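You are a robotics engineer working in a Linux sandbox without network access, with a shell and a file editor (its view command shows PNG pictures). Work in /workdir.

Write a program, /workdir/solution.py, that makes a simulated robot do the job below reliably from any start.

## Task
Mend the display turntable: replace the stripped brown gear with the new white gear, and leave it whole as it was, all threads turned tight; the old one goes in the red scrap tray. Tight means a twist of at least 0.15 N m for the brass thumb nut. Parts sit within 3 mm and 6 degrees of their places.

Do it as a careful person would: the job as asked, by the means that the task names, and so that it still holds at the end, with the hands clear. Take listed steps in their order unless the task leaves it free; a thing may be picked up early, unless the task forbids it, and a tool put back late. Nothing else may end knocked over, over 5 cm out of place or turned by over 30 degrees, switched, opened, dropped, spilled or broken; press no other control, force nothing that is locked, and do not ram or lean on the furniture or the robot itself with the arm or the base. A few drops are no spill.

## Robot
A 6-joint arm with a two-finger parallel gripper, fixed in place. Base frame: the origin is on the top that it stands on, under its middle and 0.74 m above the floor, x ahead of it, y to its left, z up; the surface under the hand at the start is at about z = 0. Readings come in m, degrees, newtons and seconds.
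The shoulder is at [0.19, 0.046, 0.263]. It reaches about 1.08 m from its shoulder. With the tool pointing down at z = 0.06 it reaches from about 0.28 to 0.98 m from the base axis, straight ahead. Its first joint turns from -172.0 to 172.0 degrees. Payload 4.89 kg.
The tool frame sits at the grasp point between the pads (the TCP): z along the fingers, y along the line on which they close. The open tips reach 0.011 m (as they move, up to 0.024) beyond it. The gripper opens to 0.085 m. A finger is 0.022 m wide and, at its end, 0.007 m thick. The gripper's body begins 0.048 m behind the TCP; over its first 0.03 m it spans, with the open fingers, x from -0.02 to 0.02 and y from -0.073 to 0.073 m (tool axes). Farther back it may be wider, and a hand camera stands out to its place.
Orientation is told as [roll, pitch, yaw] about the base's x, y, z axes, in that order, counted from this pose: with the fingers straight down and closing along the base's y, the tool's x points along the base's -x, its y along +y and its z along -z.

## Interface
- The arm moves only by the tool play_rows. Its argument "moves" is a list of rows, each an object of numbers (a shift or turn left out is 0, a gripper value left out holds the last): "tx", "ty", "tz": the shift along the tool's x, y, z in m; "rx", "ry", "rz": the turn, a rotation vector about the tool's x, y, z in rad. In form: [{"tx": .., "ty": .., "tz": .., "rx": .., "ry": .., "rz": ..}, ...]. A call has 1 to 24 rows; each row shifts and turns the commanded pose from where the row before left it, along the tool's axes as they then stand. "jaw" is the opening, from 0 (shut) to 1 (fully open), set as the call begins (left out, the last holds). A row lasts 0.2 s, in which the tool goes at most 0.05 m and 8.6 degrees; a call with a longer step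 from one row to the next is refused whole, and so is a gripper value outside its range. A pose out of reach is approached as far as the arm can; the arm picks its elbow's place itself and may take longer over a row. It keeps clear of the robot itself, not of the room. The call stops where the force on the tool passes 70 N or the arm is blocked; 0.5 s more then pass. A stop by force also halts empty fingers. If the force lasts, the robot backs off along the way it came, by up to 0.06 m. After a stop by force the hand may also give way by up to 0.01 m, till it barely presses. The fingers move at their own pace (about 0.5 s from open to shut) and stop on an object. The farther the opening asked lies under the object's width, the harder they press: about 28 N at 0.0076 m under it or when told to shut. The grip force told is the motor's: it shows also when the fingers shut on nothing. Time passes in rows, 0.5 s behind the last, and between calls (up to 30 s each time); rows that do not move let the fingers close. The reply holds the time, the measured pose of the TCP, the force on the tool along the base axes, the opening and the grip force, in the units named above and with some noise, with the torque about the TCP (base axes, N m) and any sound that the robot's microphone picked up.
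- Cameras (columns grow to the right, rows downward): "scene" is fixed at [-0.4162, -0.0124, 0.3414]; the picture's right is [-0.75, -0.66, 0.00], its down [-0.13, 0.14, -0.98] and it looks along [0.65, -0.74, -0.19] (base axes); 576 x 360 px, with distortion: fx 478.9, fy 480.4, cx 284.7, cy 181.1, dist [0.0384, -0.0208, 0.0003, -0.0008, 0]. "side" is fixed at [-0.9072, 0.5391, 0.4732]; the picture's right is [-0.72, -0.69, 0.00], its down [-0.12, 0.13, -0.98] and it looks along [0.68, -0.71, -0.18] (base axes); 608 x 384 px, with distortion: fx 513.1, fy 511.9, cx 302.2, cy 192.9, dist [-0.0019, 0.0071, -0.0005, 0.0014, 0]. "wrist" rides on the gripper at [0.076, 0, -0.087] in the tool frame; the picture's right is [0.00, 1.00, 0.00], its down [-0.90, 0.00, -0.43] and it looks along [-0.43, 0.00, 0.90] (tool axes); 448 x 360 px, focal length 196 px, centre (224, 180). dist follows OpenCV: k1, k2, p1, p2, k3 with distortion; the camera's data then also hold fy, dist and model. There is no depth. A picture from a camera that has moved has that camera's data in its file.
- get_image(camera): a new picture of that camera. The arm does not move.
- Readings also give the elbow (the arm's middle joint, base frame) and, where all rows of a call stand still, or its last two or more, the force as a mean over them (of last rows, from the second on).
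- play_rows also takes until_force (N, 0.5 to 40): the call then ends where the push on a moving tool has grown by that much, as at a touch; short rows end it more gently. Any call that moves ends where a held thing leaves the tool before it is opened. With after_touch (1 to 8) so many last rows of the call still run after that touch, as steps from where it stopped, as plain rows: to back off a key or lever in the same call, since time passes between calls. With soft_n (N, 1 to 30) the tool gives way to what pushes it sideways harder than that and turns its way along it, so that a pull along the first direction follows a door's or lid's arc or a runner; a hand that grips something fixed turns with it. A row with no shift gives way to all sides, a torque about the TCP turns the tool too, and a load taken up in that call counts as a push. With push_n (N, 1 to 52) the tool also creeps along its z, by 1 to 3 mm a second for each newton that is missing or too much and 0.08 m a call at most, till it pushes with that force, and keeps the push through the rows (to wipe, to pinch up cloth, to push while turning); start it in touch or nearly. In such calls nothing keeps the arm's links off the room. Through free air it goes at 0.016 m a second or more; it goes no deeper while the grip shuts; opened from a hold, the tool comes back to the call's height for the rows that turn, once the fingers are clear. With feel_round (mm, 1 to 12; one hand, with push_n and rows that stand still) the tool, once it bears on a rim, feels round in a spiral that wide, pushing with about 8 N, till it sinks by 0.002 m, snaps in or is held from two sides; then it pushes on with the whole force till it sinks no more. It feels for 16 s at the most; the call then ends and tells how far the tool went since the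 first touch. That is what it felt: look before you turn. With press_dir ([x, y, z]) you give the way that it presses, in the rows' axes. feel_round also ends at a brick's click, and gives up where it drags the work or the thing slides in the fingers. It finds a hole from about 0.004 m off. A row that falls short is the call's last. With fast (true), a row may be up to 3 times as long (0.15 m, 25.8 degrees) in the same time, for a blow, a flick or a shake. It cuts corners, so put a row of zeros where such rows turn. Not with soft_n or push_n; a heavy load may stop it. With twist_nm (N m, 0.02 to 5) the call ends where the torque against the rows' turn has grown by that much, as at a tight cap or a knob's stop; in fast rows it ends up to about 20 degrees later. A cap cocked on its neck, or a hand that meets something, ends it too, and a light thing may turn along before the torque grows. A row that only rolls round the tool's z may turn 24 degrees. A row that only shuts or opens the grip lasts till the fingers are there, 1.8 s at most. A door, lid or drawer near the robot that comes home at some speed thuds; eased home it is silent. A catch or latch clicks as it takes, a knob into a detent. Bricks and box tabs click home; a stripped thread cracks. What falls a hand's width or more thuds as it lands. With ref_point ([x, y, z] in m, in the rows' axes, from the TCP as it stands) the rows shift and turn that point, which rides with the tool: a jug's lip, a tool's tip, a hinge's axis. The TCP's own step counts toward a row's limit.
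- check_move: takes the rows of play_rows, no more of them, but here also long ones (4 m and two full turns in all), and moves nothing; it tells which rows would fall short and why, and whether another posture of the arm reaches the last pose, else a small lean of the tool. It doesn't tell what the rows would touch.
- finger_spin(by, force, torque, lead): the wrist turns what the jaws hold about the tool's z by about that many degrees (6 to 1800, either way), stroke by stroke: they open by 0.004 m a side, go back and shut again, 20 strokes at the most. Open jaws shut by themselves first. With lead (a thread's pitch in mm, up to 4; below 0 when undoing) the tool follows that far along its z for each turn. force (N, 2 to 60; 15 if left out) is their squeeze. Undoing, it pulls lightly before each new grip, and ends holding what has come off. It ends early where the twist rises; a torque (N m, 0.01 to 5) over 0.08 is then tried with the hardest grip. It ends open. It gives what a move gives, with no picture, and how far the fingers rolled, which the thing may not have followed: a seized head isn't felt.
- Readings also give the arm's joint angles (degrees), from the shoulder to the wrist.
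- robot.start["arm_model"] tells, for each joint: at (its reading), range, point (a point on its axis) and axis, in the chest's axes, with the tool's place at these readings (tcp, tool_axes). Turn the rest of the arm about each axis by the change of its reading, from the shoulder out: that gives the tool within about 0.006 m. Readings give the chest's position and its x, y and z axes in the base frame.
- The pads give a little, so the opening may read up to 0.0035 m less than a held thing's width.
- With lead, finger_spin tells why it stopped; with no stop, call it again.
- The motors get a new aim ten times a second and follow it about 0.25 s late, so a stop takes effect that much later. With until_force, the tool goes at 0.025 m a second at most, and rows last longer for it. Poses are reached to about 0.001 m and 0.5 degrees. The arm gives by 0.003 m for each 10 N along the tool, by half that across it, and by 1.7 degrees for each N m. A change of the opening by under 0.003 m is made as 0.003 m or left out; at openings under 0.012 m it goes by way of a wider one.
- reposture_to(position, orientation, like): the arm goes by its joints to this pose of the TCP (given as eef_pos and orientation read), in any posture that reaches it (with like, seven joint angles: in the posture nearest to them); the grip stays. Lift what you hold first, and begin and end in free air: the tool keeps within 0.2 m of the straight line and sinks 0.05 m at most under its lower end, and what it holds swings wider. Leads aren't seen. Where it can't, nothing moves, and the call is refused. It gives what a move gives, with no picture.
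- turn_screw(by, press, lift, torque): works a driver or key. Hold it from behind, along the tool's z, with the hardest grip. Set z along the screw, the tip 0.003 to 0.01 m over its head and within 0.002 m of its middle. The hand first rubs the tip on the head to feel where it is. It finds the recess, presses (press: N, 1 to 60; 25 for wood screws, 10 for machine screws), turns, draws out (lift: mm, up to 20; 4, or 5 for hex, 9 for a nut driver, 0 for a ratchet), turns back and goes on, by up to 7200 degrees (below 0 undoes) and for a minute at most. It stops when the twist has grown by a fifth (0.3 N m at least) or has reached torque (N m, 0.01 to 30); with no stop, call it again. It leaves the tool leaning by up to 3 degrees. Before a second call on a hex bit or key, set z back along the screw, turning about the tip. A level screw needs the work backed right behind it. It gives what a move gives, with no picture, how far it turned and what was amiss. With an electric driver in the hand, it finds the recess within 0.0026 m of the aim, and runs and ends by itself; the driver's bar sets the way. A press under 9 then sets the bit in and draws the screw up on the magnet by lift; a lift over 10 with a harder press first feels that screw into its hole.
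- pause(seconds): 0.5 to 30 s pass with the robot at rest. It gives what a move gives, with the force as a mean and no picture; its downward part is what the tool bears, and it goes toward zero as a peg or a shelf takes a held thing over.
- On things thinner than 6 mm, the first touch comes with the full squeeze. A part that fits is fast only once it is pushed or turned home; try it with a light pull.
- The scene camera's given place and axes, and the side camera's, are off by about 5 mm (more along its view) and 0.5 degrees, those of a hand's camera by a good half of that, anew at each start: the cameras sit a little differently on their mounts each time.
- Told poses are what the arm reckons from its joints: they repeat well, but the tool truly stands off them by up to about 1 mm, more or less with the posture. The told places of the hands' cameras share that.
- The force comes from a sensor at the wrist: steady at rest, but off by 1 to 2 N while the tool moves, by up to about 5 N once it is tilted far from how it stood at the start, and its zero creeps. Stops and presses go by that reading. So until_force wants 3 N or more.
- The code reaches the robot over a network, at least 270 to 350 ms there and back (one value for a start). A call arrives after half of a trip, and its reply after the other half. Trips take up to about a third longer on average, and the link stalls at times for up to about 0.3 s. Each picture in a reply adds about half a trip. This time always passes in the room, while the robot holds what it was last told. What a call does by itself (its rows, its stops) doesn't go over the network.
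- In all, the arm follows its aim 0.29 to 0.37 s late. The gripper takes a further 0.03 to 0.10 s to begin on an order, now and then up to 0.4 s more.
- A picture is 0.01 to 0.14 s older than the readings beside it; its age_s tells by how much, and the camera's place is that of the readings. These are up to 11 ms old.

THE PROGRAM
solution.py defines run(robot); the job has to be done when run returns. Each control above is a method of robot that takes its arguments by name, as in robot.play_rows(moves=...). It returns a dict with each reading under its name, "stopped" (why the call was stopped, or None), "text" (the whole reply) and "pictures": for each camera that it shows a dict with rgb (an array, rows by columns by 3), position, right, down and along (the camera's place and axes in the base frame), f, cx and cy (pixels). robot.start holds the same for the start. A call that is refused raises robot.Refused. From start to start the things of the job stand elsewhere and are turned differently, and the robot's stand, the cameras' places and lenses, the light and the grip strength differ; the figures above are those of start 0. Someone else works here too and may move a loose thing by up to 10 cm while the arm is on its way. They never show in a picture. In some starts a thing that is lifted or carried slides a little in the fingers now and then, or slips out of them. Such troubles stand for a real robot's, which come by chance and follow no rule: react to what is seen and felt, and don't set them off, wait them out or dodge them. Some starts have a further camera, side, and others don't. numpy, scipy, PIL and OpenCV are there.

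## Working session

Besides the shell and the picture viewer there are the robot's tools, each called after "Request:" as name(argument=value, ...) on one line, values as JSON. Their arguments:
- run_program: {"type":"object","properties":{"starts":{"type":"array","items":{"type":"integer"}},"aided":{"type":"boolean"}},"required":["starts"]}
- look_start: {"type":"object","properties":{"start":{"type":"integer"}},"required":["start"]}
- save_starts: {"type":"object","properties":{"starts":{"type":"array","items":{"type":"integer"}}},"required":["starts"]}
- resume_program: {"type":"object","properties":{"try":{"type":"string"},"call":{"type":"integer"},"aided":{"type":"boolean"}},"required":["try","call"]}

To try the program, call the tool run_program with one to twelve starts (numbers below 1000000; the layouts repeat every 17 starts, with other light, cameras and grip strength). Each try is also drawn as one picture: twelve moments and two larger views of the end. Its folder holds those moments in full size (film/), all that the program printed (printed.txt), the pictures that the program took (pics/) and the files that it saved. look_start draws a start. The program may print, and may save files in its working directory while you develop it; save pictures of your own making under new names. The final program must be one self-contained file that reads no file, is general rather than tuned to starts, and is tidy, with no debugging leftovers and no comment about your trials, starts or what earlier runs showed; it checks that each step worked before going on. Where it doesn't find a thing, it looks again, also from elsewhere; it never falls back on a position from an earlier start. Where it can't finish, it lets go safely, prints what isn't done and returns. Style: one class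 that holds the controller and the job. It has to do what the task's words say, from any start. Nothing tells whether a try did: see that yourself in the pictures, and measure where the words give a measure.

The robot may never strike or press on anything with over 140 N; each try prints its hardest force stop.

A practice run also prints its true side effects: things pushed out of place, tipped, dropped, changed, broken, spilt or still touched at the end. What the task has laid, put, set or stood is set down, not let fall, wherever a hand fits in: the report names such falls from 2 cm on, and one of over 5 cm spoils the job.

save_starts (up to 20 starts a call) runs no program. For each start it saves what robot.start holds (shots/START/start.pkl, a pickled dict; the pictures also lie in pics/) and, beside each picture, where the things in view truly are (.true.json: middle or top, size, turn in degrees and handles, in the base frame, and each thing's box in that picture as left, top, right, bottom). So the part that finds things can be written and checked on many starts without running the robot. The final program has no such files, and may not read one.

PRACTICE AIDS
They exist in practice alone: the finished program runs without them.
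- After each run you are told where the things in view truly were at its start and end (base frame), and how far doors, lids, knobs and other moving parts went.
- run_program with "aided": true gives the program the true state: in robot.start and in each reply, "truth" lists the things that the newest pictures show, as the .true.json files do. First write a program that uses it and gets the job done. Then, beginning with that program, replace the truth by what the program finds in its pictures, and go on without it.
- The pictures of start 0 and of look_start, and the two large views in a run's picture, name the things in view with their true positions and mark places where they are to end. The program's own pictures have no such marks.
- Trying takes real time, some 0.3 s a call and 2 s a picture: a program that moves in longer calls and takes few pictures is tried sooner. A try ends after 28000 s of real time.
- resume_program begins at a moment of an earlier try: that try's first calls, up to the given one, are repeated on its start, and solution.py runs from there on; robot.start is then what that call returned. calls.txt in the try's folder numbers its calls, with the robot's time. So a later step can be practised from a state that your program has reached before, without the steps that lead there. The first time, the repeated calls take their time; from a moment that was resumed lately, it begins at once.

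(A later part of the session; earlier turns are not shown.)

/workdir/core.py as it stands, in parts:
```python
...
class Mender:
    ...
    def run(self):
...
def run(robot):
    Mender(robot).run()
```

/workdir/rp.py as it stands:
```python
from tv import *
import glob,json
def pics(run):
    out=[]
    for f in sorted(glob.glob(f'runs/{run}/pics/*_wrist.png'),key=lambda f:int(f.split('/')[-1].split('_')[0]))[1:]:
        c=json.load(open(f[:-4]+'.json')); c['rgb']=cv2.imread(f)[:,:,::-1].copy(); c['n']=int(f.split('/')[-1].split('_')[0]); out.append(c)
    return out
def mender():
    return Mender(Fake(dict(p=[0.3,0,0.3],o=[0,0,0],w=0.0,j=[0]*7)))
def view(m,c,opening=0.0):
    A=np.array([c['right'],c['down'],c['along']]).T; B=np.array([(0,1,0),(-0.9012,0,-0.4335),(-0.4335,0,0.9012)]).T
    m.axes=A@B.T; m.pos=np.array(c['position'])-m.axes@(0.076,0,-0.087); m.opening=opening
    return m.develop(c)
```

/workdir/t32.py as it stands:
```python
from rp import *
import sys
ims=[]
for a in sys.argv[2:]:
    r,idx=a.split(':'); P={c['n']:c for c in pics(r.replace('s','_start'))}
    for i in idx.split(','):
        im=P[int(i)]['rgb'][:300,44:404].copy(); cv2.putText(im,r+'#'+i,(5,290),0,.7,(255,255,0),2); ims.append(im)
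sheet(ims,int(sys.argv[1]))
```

Request:
run_program(starts=[101,102,103,104,105,106,107,108,109,110,111,112])

```text
start 101: the program ran to its end; ended at 1291 s after 562 calls; force stops 0; side effects: none; picture: runs/046_start101/film.png
truly, at the start (base frame, m): turntable base middle [0.308, -0.521, 0.054], turned -96.0 degrees; large blue gear middle [0.309, -0.505, 0.053], turned -96.0 degrees; new white gear middle [0.273, -0.26, 0.014], turned -126.0 degrees; red gear bridge middle [0.308, -0.521, 0.061], turned -96.0 degrees; turntable platter middle [0.309, -0.505, 0.087], turned -96.0 degrees; brass thumb nut middle [0.3, -0.594, 0.066], turned -96.0 degrees; white spindle cap middle [0.309, -0.505, 0.106], turned -96.0 degrees; stripped brown gear middle [0.306, -0.555, 0.039], turned -96.0 degrees; red scrap tray top [0.341, -0.784, 0.004], turned -75.0 degrees; turntable leaflet middle [0.56, -0.483, 0.133], turned -85.0 degrees; red scrap tray middle [0.341, -0.784, 0.011], turned -75.0 degrees; blue spares tray middle [0.295, -0.232, 0.006], turned -82.0 degrees
truly, at the end (base frame, m): turntable base middle [0.307, -0.519, 0.054], turned -96.0 degrees; large blue gear middle [0.308, -0.503, 0.053], turned -96.0 degrees; new white gear middle [0.303, -0.553, 0.039], turned 84.0 degrees; red gear bridge middle [0.306, -0.518, 0.061], turned -96.0 degrees; turntable platter middle [0.309, -0.503, 0.087], turned -97.0 degrees; brass thumb nut middle [0.299, -0.592, 0.066], turned -112.0 degrees; white spindle cap middle [0.308, -0.503, 0.106], turned -96.0 degrees; stripped brown gear middle [0.341, -0.783, 0.014], turned 11.0 degrees; red scrap tray top [0.341, -0.784, 0.004], turned -75.0 degrees; red scrap tray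 middle [0.341, -0.784, 0.011], turned -75.0 degrees; turntable leaflet middle [0.56, -0.483, 0.133], turned -85.0 degrees; yellow duster middle [0.243, -1.026, 0.016], its own corners [[0.288, -0.993, 0.001], [0.353, -1.08, 0.001], [0.149, -0.986, 0.005], [0.131, -0.953, 0.011]], 24% lying open
The far nut bears a twist of 0.25 N m.
The near nut bears a twist of 0.30 N m.
The turntable is mended.

start 102: the program ran to its end; ended at 1383 s after 605 calls; force stops 0; side effects: none; picture: runs/046_start102/film.png
truly, at the start (base frame, m): turntable base middle [0.161, -0.61, 0.054], turned -121.0 degrees; large blue gear middle [0.17, -0.596, 0.053], turned -121.0 degrees; new white gear middle [0.285, -0.42, 0.014], turned -150.0 degrees; red gear bridge middle [0.161, -0.61, 0.061], turned -121.0 degrees; turntable platter middle [0.17, -0.596, 0.087], turned -121.0 degrees; brass thumb nut middle [0.2, -0.547, 0.066], turned -121.0 degrees; brass thumb nut middle [0.123, -0.673, 0.066], turned -121.0 degrees; white spindle cap middle [0.17, -0.596, 0.106], turned -121.0 degrees; stripped brown gear middle [0.144, -0.64, 0.039], turned -121.0 degrees; red scrap tray top [0.311, -0.934, 0.004], turned -76.0 degrees; blue t-shirt middle [0.287, -0.092, 0.046], its own corners (two of the hem, then the upper outer ends) [[0.293, -0.065, 0.046], [0.195, -0.104, 0.001], [0.272, -0.067, 0.001], [0.353, -0.208, 0.001]], the middle of its top edge [0.277, -0.123, 0.008], 12% lying open
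truly, at the end (base frame, m): turntable base middle [0.16, -0.605, 0.054], turned -121.0 degrees; large blue gear middle [0.168, -0.592, 0.053], turned -123.0 degrees; new white gear middle [0.142, -0.635, 0.039], turned -38.0 degrees; red gear bridge middle [0.159, -0.606, 0.061], turned -121.0 degrees; turntable platter middle [0.169, -0.592, 0.087], turned -121.0 degrees; brass thumb nut middle [0.199, -0.542, 0.066], turned -132.0 degrees; brass thumb nut middle [0.121, -0.668, 0.066], turned -121.0 degrees; white spindle cap middle [0.168, -0.591, 0.106], turned -121.0 degrees; stripped brown gear middle [0.308, -0.906, 0.014], turned 8.0 degrees; red scrap tray top [0.311, -0.934, 0.004], turned -76.0 degrees; red scrap tray middle [0.311, -0.934, 0.011], turned -76.0 degrees; turntable leaflet middle [0.544, -0.662, 0.133], turned -85.0 degrees; yellow duster middle [0.243, -1.176, 0.016], its own corners [[0.288, -1.143, 0.001], [0.353, -1.23, 0.001], [0.149, -1.136, 0.005], [0.131, -1.103, 0.011]], 24% lying open
The far nut bears a twist of 0.22 N m.
The near nut bears a twist of 0.27 N m.
The turntable is mended.

start 103: the program ran to its end; ended at 1519 s after 634 calls; force stops 0; side effects: none; picture: runs/046_start103/film.png
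truly, at the start (base frame, m): turntable base middle [0.287, -0.618, 0.054], turned -132.0 degrees; large blue gear middle [0.297, -0.606, 0.053], turned -132.0 degrees; new white gear middle [0.311, -0.338, 0.014], turned -178.0 degrees; red gear bridge middle [0.287, -0.618, 0.061], turned -132.0 degrees; turntable platter middle [0.297, -0.606, 0.087], turned -132.0 degrees; brass thumb nut middle [0.336, -0.563, 0.066], turned -132.0 degrees; brass thumb nut middle [0.237, -0.673, 0.066], turned -132.0 degrees; white spindle cap middle [0.297, -0.606, 0.106], turned -132.0 degrees; stripped brown gear middle [0.265, -0.645, 0.039], turned -132.0 degrees; red scrap tray top [0.27, -0.87, 0.004], turned -85.0 degrees
truly, at the end (base frame, m): turntable base middle [0.289, -0.618, 0.054], turned -131.0 degrees; large blue gear middle [0.3, -0.606, 0.053], turned -132.0 degrees; new white gear middle [0.266, -0.644, 0.039], turned -169.0 degrees; red gear bridge middle [0.289, -0.618, 0.061], turned -132.0 degrees; turntable platter middle [0.3, -0.606, 0.087], turned -131.0 degrees; brass thumb nut middle [0.338, -0.563, 0.066], turned -143.0 degrees; brass thumb nut middle [0.24, -0.673, 0.066], turned -135.0 degrees; white spindle cap middle [0.3, -0.606, 0.106], turned -131.0 degrees; stripped brown gear middle [0.271, -0.87, 0.014], turned 5.0 degrees; red scrap tray top [0.27, -0.87, 0.004], turned -85.0 degrees; red scrap tray middle [0.27, -0.87, 0.011], turned -85.0 degrees; turntable leaflet middle [0.521, -0.68, 0.133], turned -91.0 degrees; yellow duster middle [0.243, -1.176, 0.016], its own corners [[0.289, -1.143, 0.001], [0.353, -1.229, 0.001], [0.149, -1.136, 0.005], [0.131, -1.103, 0.011]], 24% lying open
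Trouble: the fingers missed the white gear.
The far nut bears a twist of 0.22 N m.
The near nut bears a twist of 0.22 N m.
The turntable is mended.

start 104: the program ran to its end; ended at 1365 s after 581 calls; force stops 0; side effects: none; picture: runs/046_start104/film.png
truly, at the start (base frame, m): turntable base middle [0.294, -0.689, 0.054], turned -49.0 degrees; large blue gear middle [0.283, -0.677, 0.053], turned -49.0 degrees; new white gear middle [0.303, -0.389, 0.014], turned -37.0 degrees; red gear bridge middle [0.294, -0.689, 0.061], turned -49.0 degrees; turntable platter middle [0.283, -0.677, 0.087], turned -49.0 degrees; brass thumb nut middle [0.245, -0.634, 0.066], turned -49.0 degrees; brass thumb nut middle [0.342, -0.745, 0.066], turned -49.0 degrees; white spindle cap middle [0.283, -0.677, 0.106], turned -49.0 degrees; stripped brown gear middle [0.318, -0.714, 0.039], turned -49.0 degrees; red scrap tray top [0.343, -0.909, 0.004], turned -100.0 degrees; blue spares tray middle [0.331, -0.381, 0.006], turned -122.0 degrees
truly, at the end (base frame, m): turntable base middle [0.294, -0.686, 0.054], turned -49.0 degrees; large blue gear middle [0.284, -0.674, 0.053], turned -49.0 degrees; new white gear middle [0.316, -0.712, 0.039], turned -32.0 degrees; red gear bridge middle [0.294, -0.685, 0.061], turned -49.0 degrees; turntable platter middle [0.284, -0.674, 0.087], turned -50.0 degrees; brass thumb nut middle [0.342, -0.742, 0.066], turned -43.0 degrees; brass thumb nut middle [0.245, -0.63, 0.066], turned -58.0 degrees; white spindle cap middle [0.283, -0.674, 0.106], turned -49.0 degrees; stripped brown gear middle [0.341, -0.886, 0.014], turned -94.0 degrees; red scrap tray top [0.343, -0.909, 0.004], turned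 -100.0 degrees; red scrap tray middle [0.343, -0.909, 0.011], turned -100.0 degrees; turntable leaflet middle [0.535, -0.661, 0.133], turned -90.0 degrees; yellow duster middle [0.243, -1.176, 0.016], its own corners [[0.289, -1.143, 0.001], [0.353, -1.229, 0.001], [0.149, -1.136, 0.005], [0.131, -1.103, 0.011]], 24% lying open
Trouble: the fingers met something over the bridge.
The far nut bears a twist of 0.22 N m.
The near nut bears a twist of 0.22 N m.
The turntable is mended.

start 105: the program ran to its end; ended at 1317 s after 580 calls; force stops 0; side effects: none; picture: runs/046_start105/film.png
truly, at the start (base frame, m): turntable base middle [0.163, -0.613, 0.054], turned -104.0 degrees; large blue gear middle [0.167, -0.597, 0.053], turned -104.0 degrees; new white gear middle [0.291, -0.392, 0.014], turned -102.0 degrees; red gear bridge middle [0.163, -0.613, 0.061], turned -104.0 degrees; turntable platter middle [0.167, -0.597, 0.087], turned -104.0 degrees; brass thumb nut middle [0.181, -0.541, 0.066], turned -104.0 degrees; brass thumb nut middle [0.146, -0.685, 0.066], turned -104.0 degrees; white spindle cap middle [0.167, -0.597, 0.106], turned -104.0 degrees; stripped brown gear middle [0.157, -0.647, 0.039], turned -104.0 degrees; red scrap tray top [0.271, -0.904, 0.004], turned -103.0 degrees; blue spares tray middle [0.307, -0.372, 0.006], turned -83.0 degrees; turntable leaflet middle [0.53, -0.638, 0.133], turned -101.0 degrees
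truly, at the end (base frame, m): turntable base middle [0.164, -0.612, 0.054], turned -104.0 degrees; large blue gear middle [0.167, -0.597, 0.053], turned -103.0 degrees; new white gear middle [0.156, -0.646, 0.039], turned 118.0 degrees; red gear bridge middle [0.164, -0.613, 0.061], turned -104.0 degrees; turntable platter middle [0.168, -0.597, 0.087], turned -104.0 degrees; brass thumb nut middle [0.181, -0.541, 0.066], turned -112.0 degrees; brass thumb nut middle [0.146, -0.684, 0.066], turned -104.0 degrees; white spindle cap middle [0.167, -0.597, 0.106], turned -103.0 degrees; stripped brown gear middle [0.267, -0.889, 0.014], turned -25.0 degrees; red scrap tray top [0.271, -0.904, 0.004], turned -103.0 degrees; red scrap tray middle [0.271, -0.904, 0.011], turned -103.0 degrees; turntable leaflet middle [0.53, -0.638, 0.133], turned -101.0 degrees; yellow duster middle [0.243, -1.176, 0.016], its own corners [[0.288, -1.143, 0.001], [0.353, -1.23, 0.001], [0.149, -1.136, 0.005], [0.131, -1.103, 0.011]], 24% lying open
The far nut bears a twist of 0.22 N m.
The near nut bears a twist of 0.25 N m.
The turntable is mended.

start 106: the program ran to its end; ended at 1373 s after 564 calls; force stops 0; side effects: none; picture: runs/046_start106/film.png
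truly, at the start (base frame, m): turntable base middle [0.659, 0.208, 0.054], turned -2.0 degrees; large blue gear middle [0.643, 0.209, 0.053], turned -2.0 degrees; new white gear middle [0.35, 0.33, 0.014], turned -92.0 degrees; red gear bridge middle [0.659, 0.208, 0.061], turned -2.0 degrees; turntable platter middle [0.643, 0.209, 0.087], turned -2.0 degrees; brass thumb nut middle [0.585, 0.211, 0.066], turned -2.0 degrees; brass thumb nut middle [0.733, 0.206, 0.066], turned -2.0 degrees; white spindle cap middle [0.643, 0.209, 0.106], turned -2.0 degrees; stripped brown gear middle [0.694, 0.209, 0.039], turned -2.0 degrees; red scrap tray top [0.868, 0.306, 0.004], turned 10.0 degrees; blue spares tray middle [0.375, 0.309, 0.006], turned 7.0 degrees; blue t-shirt middle [0.042, 0.287, 0.046], its own corners (two of the hem, then the upper outer ends) [[0.015, 0.293, 0.046], [0.054, 0.195, 0.001], [0.017, 0.272, 0.001], [0.158, 0.353, 0.001]], the middle of its top edge [0.073, 0.277, 0.008], 12% lying open; turntable leaflet middle [0.599, 0.52, 0.133], turned 6.0 degrees
truly, at the end (base frame, m): turntable base middle [0.66, 0.207, 0.054], turned -2.0 degrees; large blue gear middle [0.644, 0.208, 0.053], turned -2.0 degrees; new white gear middle [0.695, 0.206, 0.039], turned -80.0 degrees; red gear bridge middle [0.661, 0.207, 0.061], turned -2.0 degrees; turntable platter middle [0.644, 0.208, 0.087], turned -2.0 degrees; brass thumb nut middle [0.586, 0.21, 0.066], turned -4.0 degrees; brass thumb nut middle [0.734, 0.205, 0.066], turned -8.0 degrees; white spindle cap middle [0.644, 0.208, 0.106], turned -2.0 degrees; stripped brown gear middle [0.867, 0.305, 0.014], turned 98.0 degrees; red scrap tray top [0.868, 0.306, 0.004], turned 10.0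 degrees; red scrap tray middle [0.868, 0.306, 0.011], turned 10.0 degrees; turntable leaflet middle [0.599, 0.52, 0.133], turned 6.0 degrees; yellow duster middle [1.126, 0.242, 0.016], its own corners [[1.093, 0.288, 0.001], [1.18, 0.352, 0.001], [1.086, 0.148, 0.005], [1.054, 0.13, 0.011]], 24% lying open
The far nut bears a twist of 0.23 N m.
The near nut bears a twist of 0.27 N m.
The turntable is mended.

start 107: the program ran to its end; ended at 1409 s after 600 calls; force stops 0; side effects: none; picture: runs/046_start107/film.png
truly, at the start (base frame, m): turntable base middle [0.282, -0.468, 0.054], turned -146.0 degrees; large blue gear middle [0.295, -0.459, 0.053], turned -146.0 degrees; new white gear middle [0.316, -0.191, 0.014], turned -60.0 degrees; red gear bridge middle [0.282, -0.468, 0.061], turned -146.0 degrees; turntable platter middle [0.295, -0.459, 0.087], turned -146.0 degrees; brass thumb nut middle [0.343, -0.426, 0.066], turned -146.0 degrees; brass thumb nut middle [0.221, -0.51, 0.066], turned -146.0 degrees; white spindle cap middle [0.295, -0.459, 0.106], turned -146.0 degrees; stripped brown gear middle [0.254, -0.489, 0.039], turned -146.0 degrees; red scrap tray top [0.31, -0.703, 0.004], turned -80.0 degrees
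truly, at the end (base frame, m): turntable base middle [0.282, -0.465, 0.054], turned -145.0 degrees; large blue gear middle [0.295, -0.456, 0.053], turned -145.0 degrees; new white gear middle [0.254, -0.484, 0.039], turned 172.0 degrees; red gear bridge middle [0.282, -0.465, 0.061], turned -146.0 degrees; turntable platter middle [0.295, -0.456, 0.087], turned -146.0 degrees; brass thumb nut middle [0.343, -0.423, 0.066], turned -160.0 degrees; brass thumb nut middle [0.221, -0.507, 0.066], turned -156.0 degrees; white spindle cap middle [0.296, -0.456, 0.106], turned -146.0 degrees; stripped brown gear middle [0.312, -0.702, 0.014], turned -80.0 degrees; red scrap tray top [0.31, -0.703, 0.004], turned -80.0 degrees; red scrap tray middle [0.31, -0.703, 0.011], turned -80.0 degrees; turntable leaflet middle [0.534, -0.534, 0.133], turned -88.0 degrees; yellow duster middle [0.243, -1.026, 0.016], its own corners [[0.289, -0.993, 0.001], [0.353, -1.079, 0.001], [0.149, -0.986, 0.005], [0.131, -0.953, 0.011]], 24% lying open
The far nut bears a twist of 0.24 N m.
The near nut bears a twist of 0.27 N m.
Trouble: the fingers missed the cap.
The turntable is mended.

start 108: the program ran to its end; ended at 1422 s after 625 calls; force stops 0; side effects: none; picture: runs/046_start108/film.png
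truly, at the start (base frame, m): turntable base middle [0.245, -0.534, 0.054], turned -117.0 degrees; large blue gear middle [0.252, -0.519, 0.053], turned -117.0 degrees; new white gear middle [0.296, -0.178, 0.014], turned -167.0 degrees; red gear bridge middle [0.245, -0.534, 0.061], turned -117.0 degrees; turntable platter middle [0.252, -0.519, 0.087], turned -117.0 degrees; brass thumb nut middle [0.279, -0.468, 0.066], turned -117.0 degrees; brass thumb nut middle [0.211, -0.599, 0.066], turned -117.0 degrees; white spindle cap middle [0.252, -0.519, 0.106], turned -117.0 degrees; stripped brown gear middle [0.23, -0.565, 0.039], turned -117.0 degrees; red scrap tray top [0.293, -0.746, 0.004], turned -89.0 degrees
truly, at the end (base frame, m): turntable base middle [0.246, -0.534, 0.054], turned -117.0 degrees; large blue gear middle [0.253, -0.52, 0.053], turned -117.0 degrees; new white gear middle [0.23, -0.565, 0.039], turned -160.0 degrees; red gear bridge middle [0.245, -0.535, 0.061], turned -117.0 degrees; turntable platter middle [0.253, -0.52, 0.087], turned -117.0 degrees; brass thumb nut middle [0.279, -0.468, 0.066], turned -129.0 degrees; brass thumb nut middle [0.212, -0.6, 0.066], turned -123.0 degrees; white spindle cap middle [0.253, -0.52, 0.106], turned -117.0 degrees; stripped brown gear middle [0.292, -0.746, 0.014], turned -7.0 degrees; red scrap tray top [0.293, -0.746, 0.004], turned -89.0 degrees; red scrap tray middle [0.293, -0.746, 0.011], turned -89.0 degrees; turntable leaflet middle [0.533, -0.53, 0.133], turned -81.0 degrees; yellow duster middle [0.243, -1.026, 0.016], its own corners [[0.288, -0.993, 0.001], [0.353, -1.08, 0.001], [0.149, -0.986, 0.005], [0.131, -0.953, 0.011]], 24% lying open
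The far nut bears a twist of 0.26 N m.
The near nut bears a twist of 0.24 N m.
The turntable is mended.

start 109: the program ran to its end; ended at 1341 s after 567 calls; force stops 0; side effects: none; picture: runs/046_start109/film.png
truly, at the start (base frame, m): turntable base middle [0.193, -0.59, 0.054], turned -68.0 degrees; large blue gear middle [0.187, -0.575, 0.053], turned -68.0 degrees; new white gear middle [0.339, -0.389, 0.014], turned 113.0 degrees; red gear bridge middle [0.193, -0.59, 0.061], turned -68.0 degrees; turntable platter middle [0.187, -0.575, 0.087], turned -68.0 degrees; brass thumb nut middle [0.165, -0.521, 0.066], turned -68.0 degrees; brass thumb nut middle [0.22, -0.658, 0.066], turned -68.0 degrees; white spindle cap middle [0.187, -0.575, 0.106], turned -68.0 degrees; stripped brown gear middle [0.207, -0.621, 0.039], turned -68.0 degrees; red scrap tray top [0.355, -0.934, 0.004], turned -127.0 degrees; turntable leaflet middle [0.535, -0.607, 0.133], turned -91.0 degrees; blue spares tray middle [0.328, -0.371, 0.006], turned -52.0 degrees
truly, at the end (base frame, m): turntable base middle [0.192, -0.583, 0.054], turned -68.0 degrees; large blue gear middle [0.186, -0.568, 0.053], turned -68.0 degrees; new white gear middle [0.205, -0.615, 0.039], turned 28.0 degrees; red gear bridge middle [0.192, -0.582, 0.061], turned -69.0 degrees; turntable platter middle [0.186, -0.568, 0.087], turned -68.0 degrees; brass thumb nut middle [0.165, -0.514, 0.066], turned -67.0 degrees; brass thumb nut middle [0.219, -0.652, 0.066], turned -82.0 degrees; white spindle cap middle [0.186, -0.568, 0.106], turned -69.0 degrees; stripped brown gear middle [0.352, -0.909, 0.014], turned -36.0 degrees; red scrap tray top [0.355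, -0.934, 0.004], turned -127.0 degrees; red scrap tray middle [0.355, -0.934, 0.011], turned -127.0 degrees; turntable leaflet middle [0.535, -0.607, 0.133], turned -91.0 degrees; yellow duster middle [0.243, -1.176, 0.016], its own corners [[0.289, -1.143, 0.001], [0.353, -1.229, 0.001], [0.149, -1.136, 0.005], [0.131, -1.103, 0.011]], 24% lying open
The far nut bears a twist of 0.24 N m.
The near nut bears a twist of 0.23 N m.
The turntable is mended.

start 110: the program ran to its end; ended at 1404 s after 596 calls; force stops 0; side effects: none; picture: runs/046_start110/film.png
truly, at the start (base frame, m): turntable base middle [0.334, -0.703, 0.054], turned -71.0 degrees; large blue gear middle [0.329, -0.688, 0.053], turned -71.0 degrees; new white gear middle [0.324, -0.362, 0.014], turned -75.0 degrees; red gear bridge middle [0.334, -0.703, 0.061], turned -71.0 degrees; turntable platter middle [0.329, -0.688, 0.087], turned -71.0 degrees; brass thumb nut middle [0.31, -0.633, 0.066], turned -71.0 degrees; brass thumb nut middle [0.359, -0.773, 0.066], turned -71.0 degrees; white spindle cap middle [0.329, -0.688, 0.106], turned -71.0 degrees; stripped brown gear middle [0.347, -0.735, 0.039], turned -71.0 degrees; red scrap tray top [0.277, -0.928, 0.004], turned -102.0 degrees; blue spares tray middle [0.293, -0.372, 0.006], turned -71.0 degrees
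truly, at the end (base frame, m): turntable base middle [0.332, -0.702, 0.054], turned -71.0 degrees; large blue gear middle [0.327, -0.687, 0.053], turned -71.0 degrees; new white gear middle [0.343, -0.735, 0.039], turned -29.0 degrees; red gear bridge middle [0.331, -0.702, 0.061], turned -71.0 degrees; turntable platter middle [0.327, -0.687, 0.087], turned -71.0 degrees; brass thumb nut middle [0.308, -0.632, 0.066], turned -83.0 degrees; brass thumb nut middle [0.356, -0.772, 0.066], turned -112.0 degrees; white spindle cap middle [0.327, -0.687, 0.106], turned -71.0 degrees; stripped brown gear middle [0.276, -0.899, 0.014], turned -11.0 degrees; red scrap tray top [0.277, -0.928, 0.004], turned -102.0 degrees; red scrap tray middle [0.277, -0.928, 0.011], turned -102.0 degrees; turntable leaflet middle [0.559, -0.583, 0.133], turned -93.0 degrees; yellow duster middle [0.243, -1.176, 0.016], its own corners [[0.289, -1.143, 0.001], [0.353, -1.229, 0.001], [0.149, -1.136, 0.005], [0.131, -1.103, 0.011]], 24% lying open
Trouble: the bridge slipped out of the fingers.
The far nut bears a twist of 0.25 N m.
The near nut bears a twist of 0.27 N m.
The turntable is mended.

start 111: the program ran to its end; ended at 1349 s after 571 calls; force stops 0; side effects: none; picture: runs/046_start111/film.png
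truly, at the start (base frame, m): turntable base middle [0.257, -0.559, 0.054], turned -76.0 degrees; large blue gear middle [0.253, -0.543, 0.053], turned -76.0 degrees; new white gear middle [0.302, -0.275, 0.014], turned -86.0 degrees; red gear bridge middle [0.257, -0.559, 0.061], turned -76.0 degrees; turntable platter middle [0.253, -0.543, 0.087], turned -76.0 degrees; brass thumb nut middle [0.239, -0.487, 0.066], turned -76.0 degrees; brass thumb nut middle [0.274, -0.631, 0.066], turned -76.0 degrees; white spindle cap middle [0.253, -0.543, 0.106], turned -76.0 degrees; stripped brown gear middle [0.266, -0.592, 0.039], turned -76.0 degrees; red scrap tray top [0.318, -0.791, 0.004], turned -98.0 degrees; turntable leaflet middle [0.537, -0.522, 0.133], turned -100.0 degrees; blue spares tray middle [0.302, -0.275, 0.006], turned -86.0 degrees
truly, at the end (base frame, m): turntable base middle [0.253, -0.556, 0.054], turned -77.0 degrees; large blue gear middle [0.25, -0.541, 0.053], turned -77.0 degrees; new white gear middle [0.261, -0.59, 0.039], turned -160.0 degrees; red gear bridge middle [0.253, -0.557, 0.061], turned -77.0 degrees; turntable platter middle [0.25, -0.541, 0.087], turned -76.0 degrees; brass thumb nut middle [0.236, -0.484, 0.066], turned -102.0 degrees; brass thumb nut middle [0.27, -0.628, 0.066], turned -98.0 degrees; white spindle cap middle [0.249, -0.541, 0.106], turned -77.0 degrees; stripped brown gear middle [0.317, -0.789, 0.014], turned -6.0 degrees; red scrap tray top [0.318, -0.791, 0.004], turned -98.0 degrees; red scrap tray middle [0.318, -0.791, 0.011], turned -98.0 degrees; turntable leaflet middle [0.537, -0.522, 0.133], turned -100.0 degrees; yellow duster middle [0.243, -1.026, 0.016], its own corners [[0.288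, -0.993, 0.001], [0.353, -1.08, 0.001], [0.149, -0.986, 0.005], [0.131, -0.953, 0.011]], 24% lying open
The far nut bears a twist of 0.24 N m.
The near nut bears a twist of 0.29 N m.
The turntable is mended.

start 112: the program ran to its end; ended at 1323 s after 571 calls; force stops 0; side effects: none; picture: runs/046_start112/film.png
truly, at the start (base frame, m): turntable base middle [0.15, -0.575, 0.054], turned -69.0 degrees; large blue gear middle [0.145, -0.56, 0.053], turned -69.0 degrees; new white gear middle [0.295, -0.365, 0.014], turned 95.0 degrees; red gear bridge middle [0.15, -0.575, 0.061], turned -69.0 degrees; turntable platter middle [0.145, -0.56, 0.087], turned -69.0 degrees; brass thumb nut middle [0.124, -0.506, 0.066], turned -69.0 degrees; brass thumb nut middle [0.177, -0.644, 0.066], turned -69.0 degrees; white spindle cap middle [0.145, -0.56, 0.106], turned -69.0 degrees; stripped brown gear middle [0.164, -0.607, 0.039], turned -69.0 degrees; red scrap tray top [0.338, -0.857, 0.004], turned -118.0 degrees
truly, at the end (base frame, m): turntable base middle [0.148, -0.574, 0.054], turned -69.0 degrees; large blue gear middle [0.143, -0.559, 0.053], turned -69.0 degrees; new white gear middle [0.161, -0.606, 0.039], turned -129.0 degrees; red gear bridge middle [0.148, -0.574, 0.061], turned -70.0 degrees; turntable platter middle [0.143, -0.559, 0.087], turned -69.0 degrees; brass thumb nut middle [0.123, -0.505, 0.066], turned -83.0 degrees; brass thumb nut middle [0.174, -0.644, 0.066], turned -83.0 degrees; white spindle cap middle [0.143, -0.559, 0.106], turned -100.0 degrees; stripped brown gear middle [0.338, -0.856, 0.014], turned -20.0 degrees; red scrap tray top [0.338, -0.857, 0.004], turned -118.0 degrees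; red scrap tray middle [0.338, -0.857, 0.011], turned -118.0 degrees; turntable leaflet middle [0.557, -0.596, 0.133], turned -86.0 degrees; yellow duster middle [0.243, -1.176, 0.016], its own corners [[0.289, -1.143, 0.001], [0.353, -1.229, 0.001], [0.149, -1.136, 0.005], [0.131, -1.103, 0.011]], 24% lying open
The far nut bears a twist of 0.30 N m.
The near nut bears a twist of 0.30 N m.
The turntable is mended.
```

```bash
cd /workdir; cmp core.py solution.py && cmp solution.py runs/046_start112/solution.py && echo "solution.py is the tested file"; grep -nE "open\(|truth|pickle|json|imwrite|import |print\(|^class " solution.py; python3 - <<'EOF'
from rp import *
import subprocess
a=[c['n'] for c in pics('046_start101')]; print(a[-8:])
subprocess.run(['python3','t32.py','3','046s101:%d,%d,%d'%(a[-5],a[-2],a[-1])])
EOF
```

```text
solution.py is the tested file
5:from collections import namedtuple
6:from itertools import product
8:import cv2
9:import numpy as np
10:from scipy.ndimage import map_coordinates
11:from scipy.spatial.transform import Rotation
203:class Mender:
1137:                        print(f"The {name} bears a twist of {twist:.2f} N m.")
1218:                print(f"Trouble: {trouble}.")
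1229:        print("Not done: " + "; ".join(step[0] for step in steps) + "." if steps else "The turntable is mended.")
[510, 572, 575, 582, 598, 602, 609, 621]
```

View /workdir/tmp/m.png

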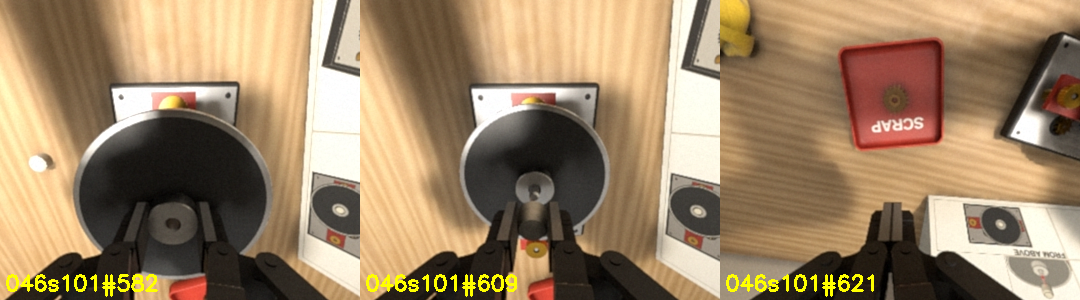

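View /workdir/runs/046_start110/film.png

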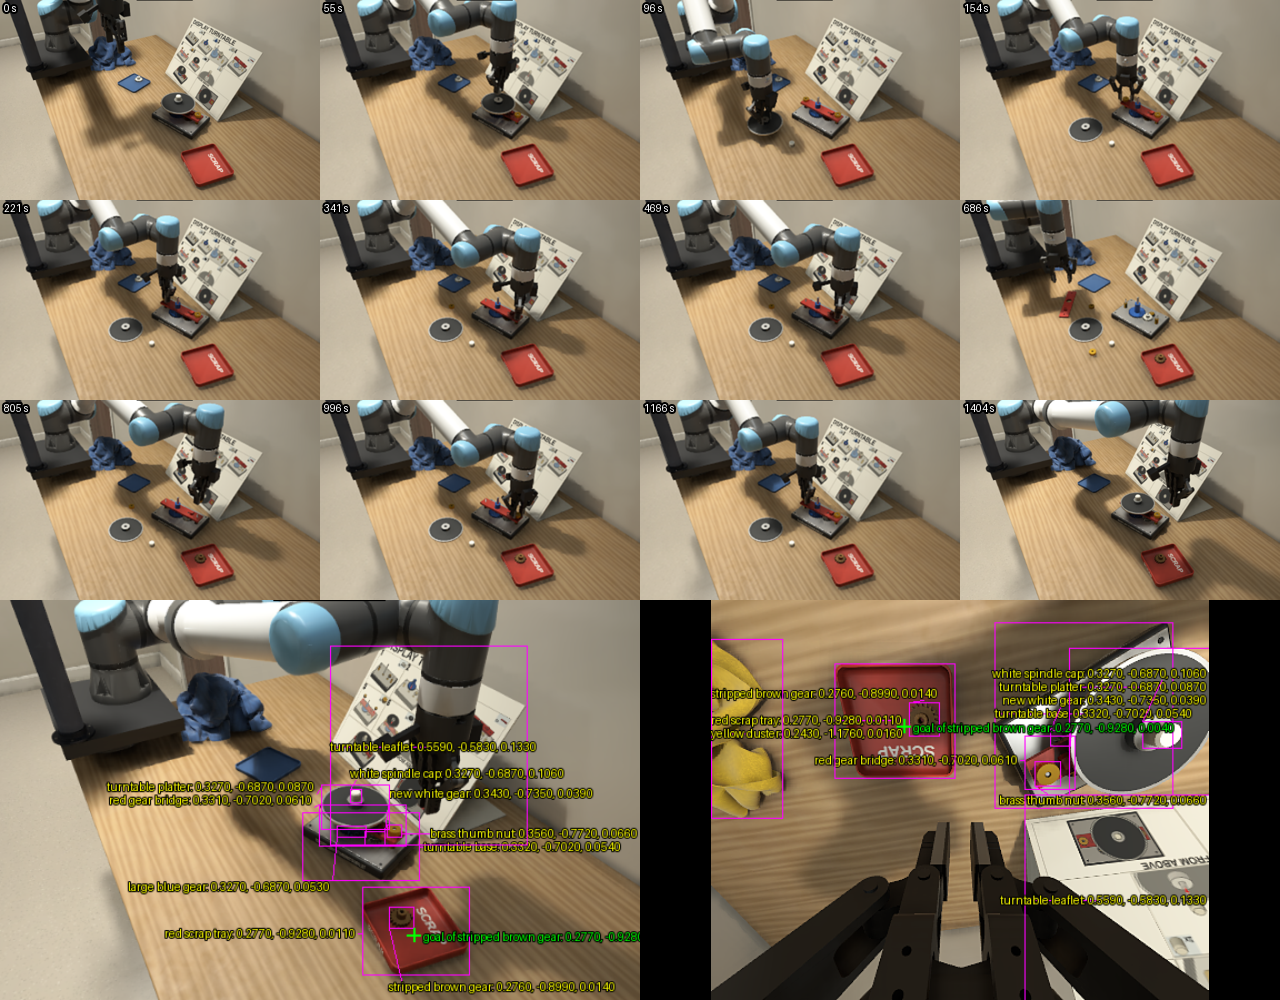

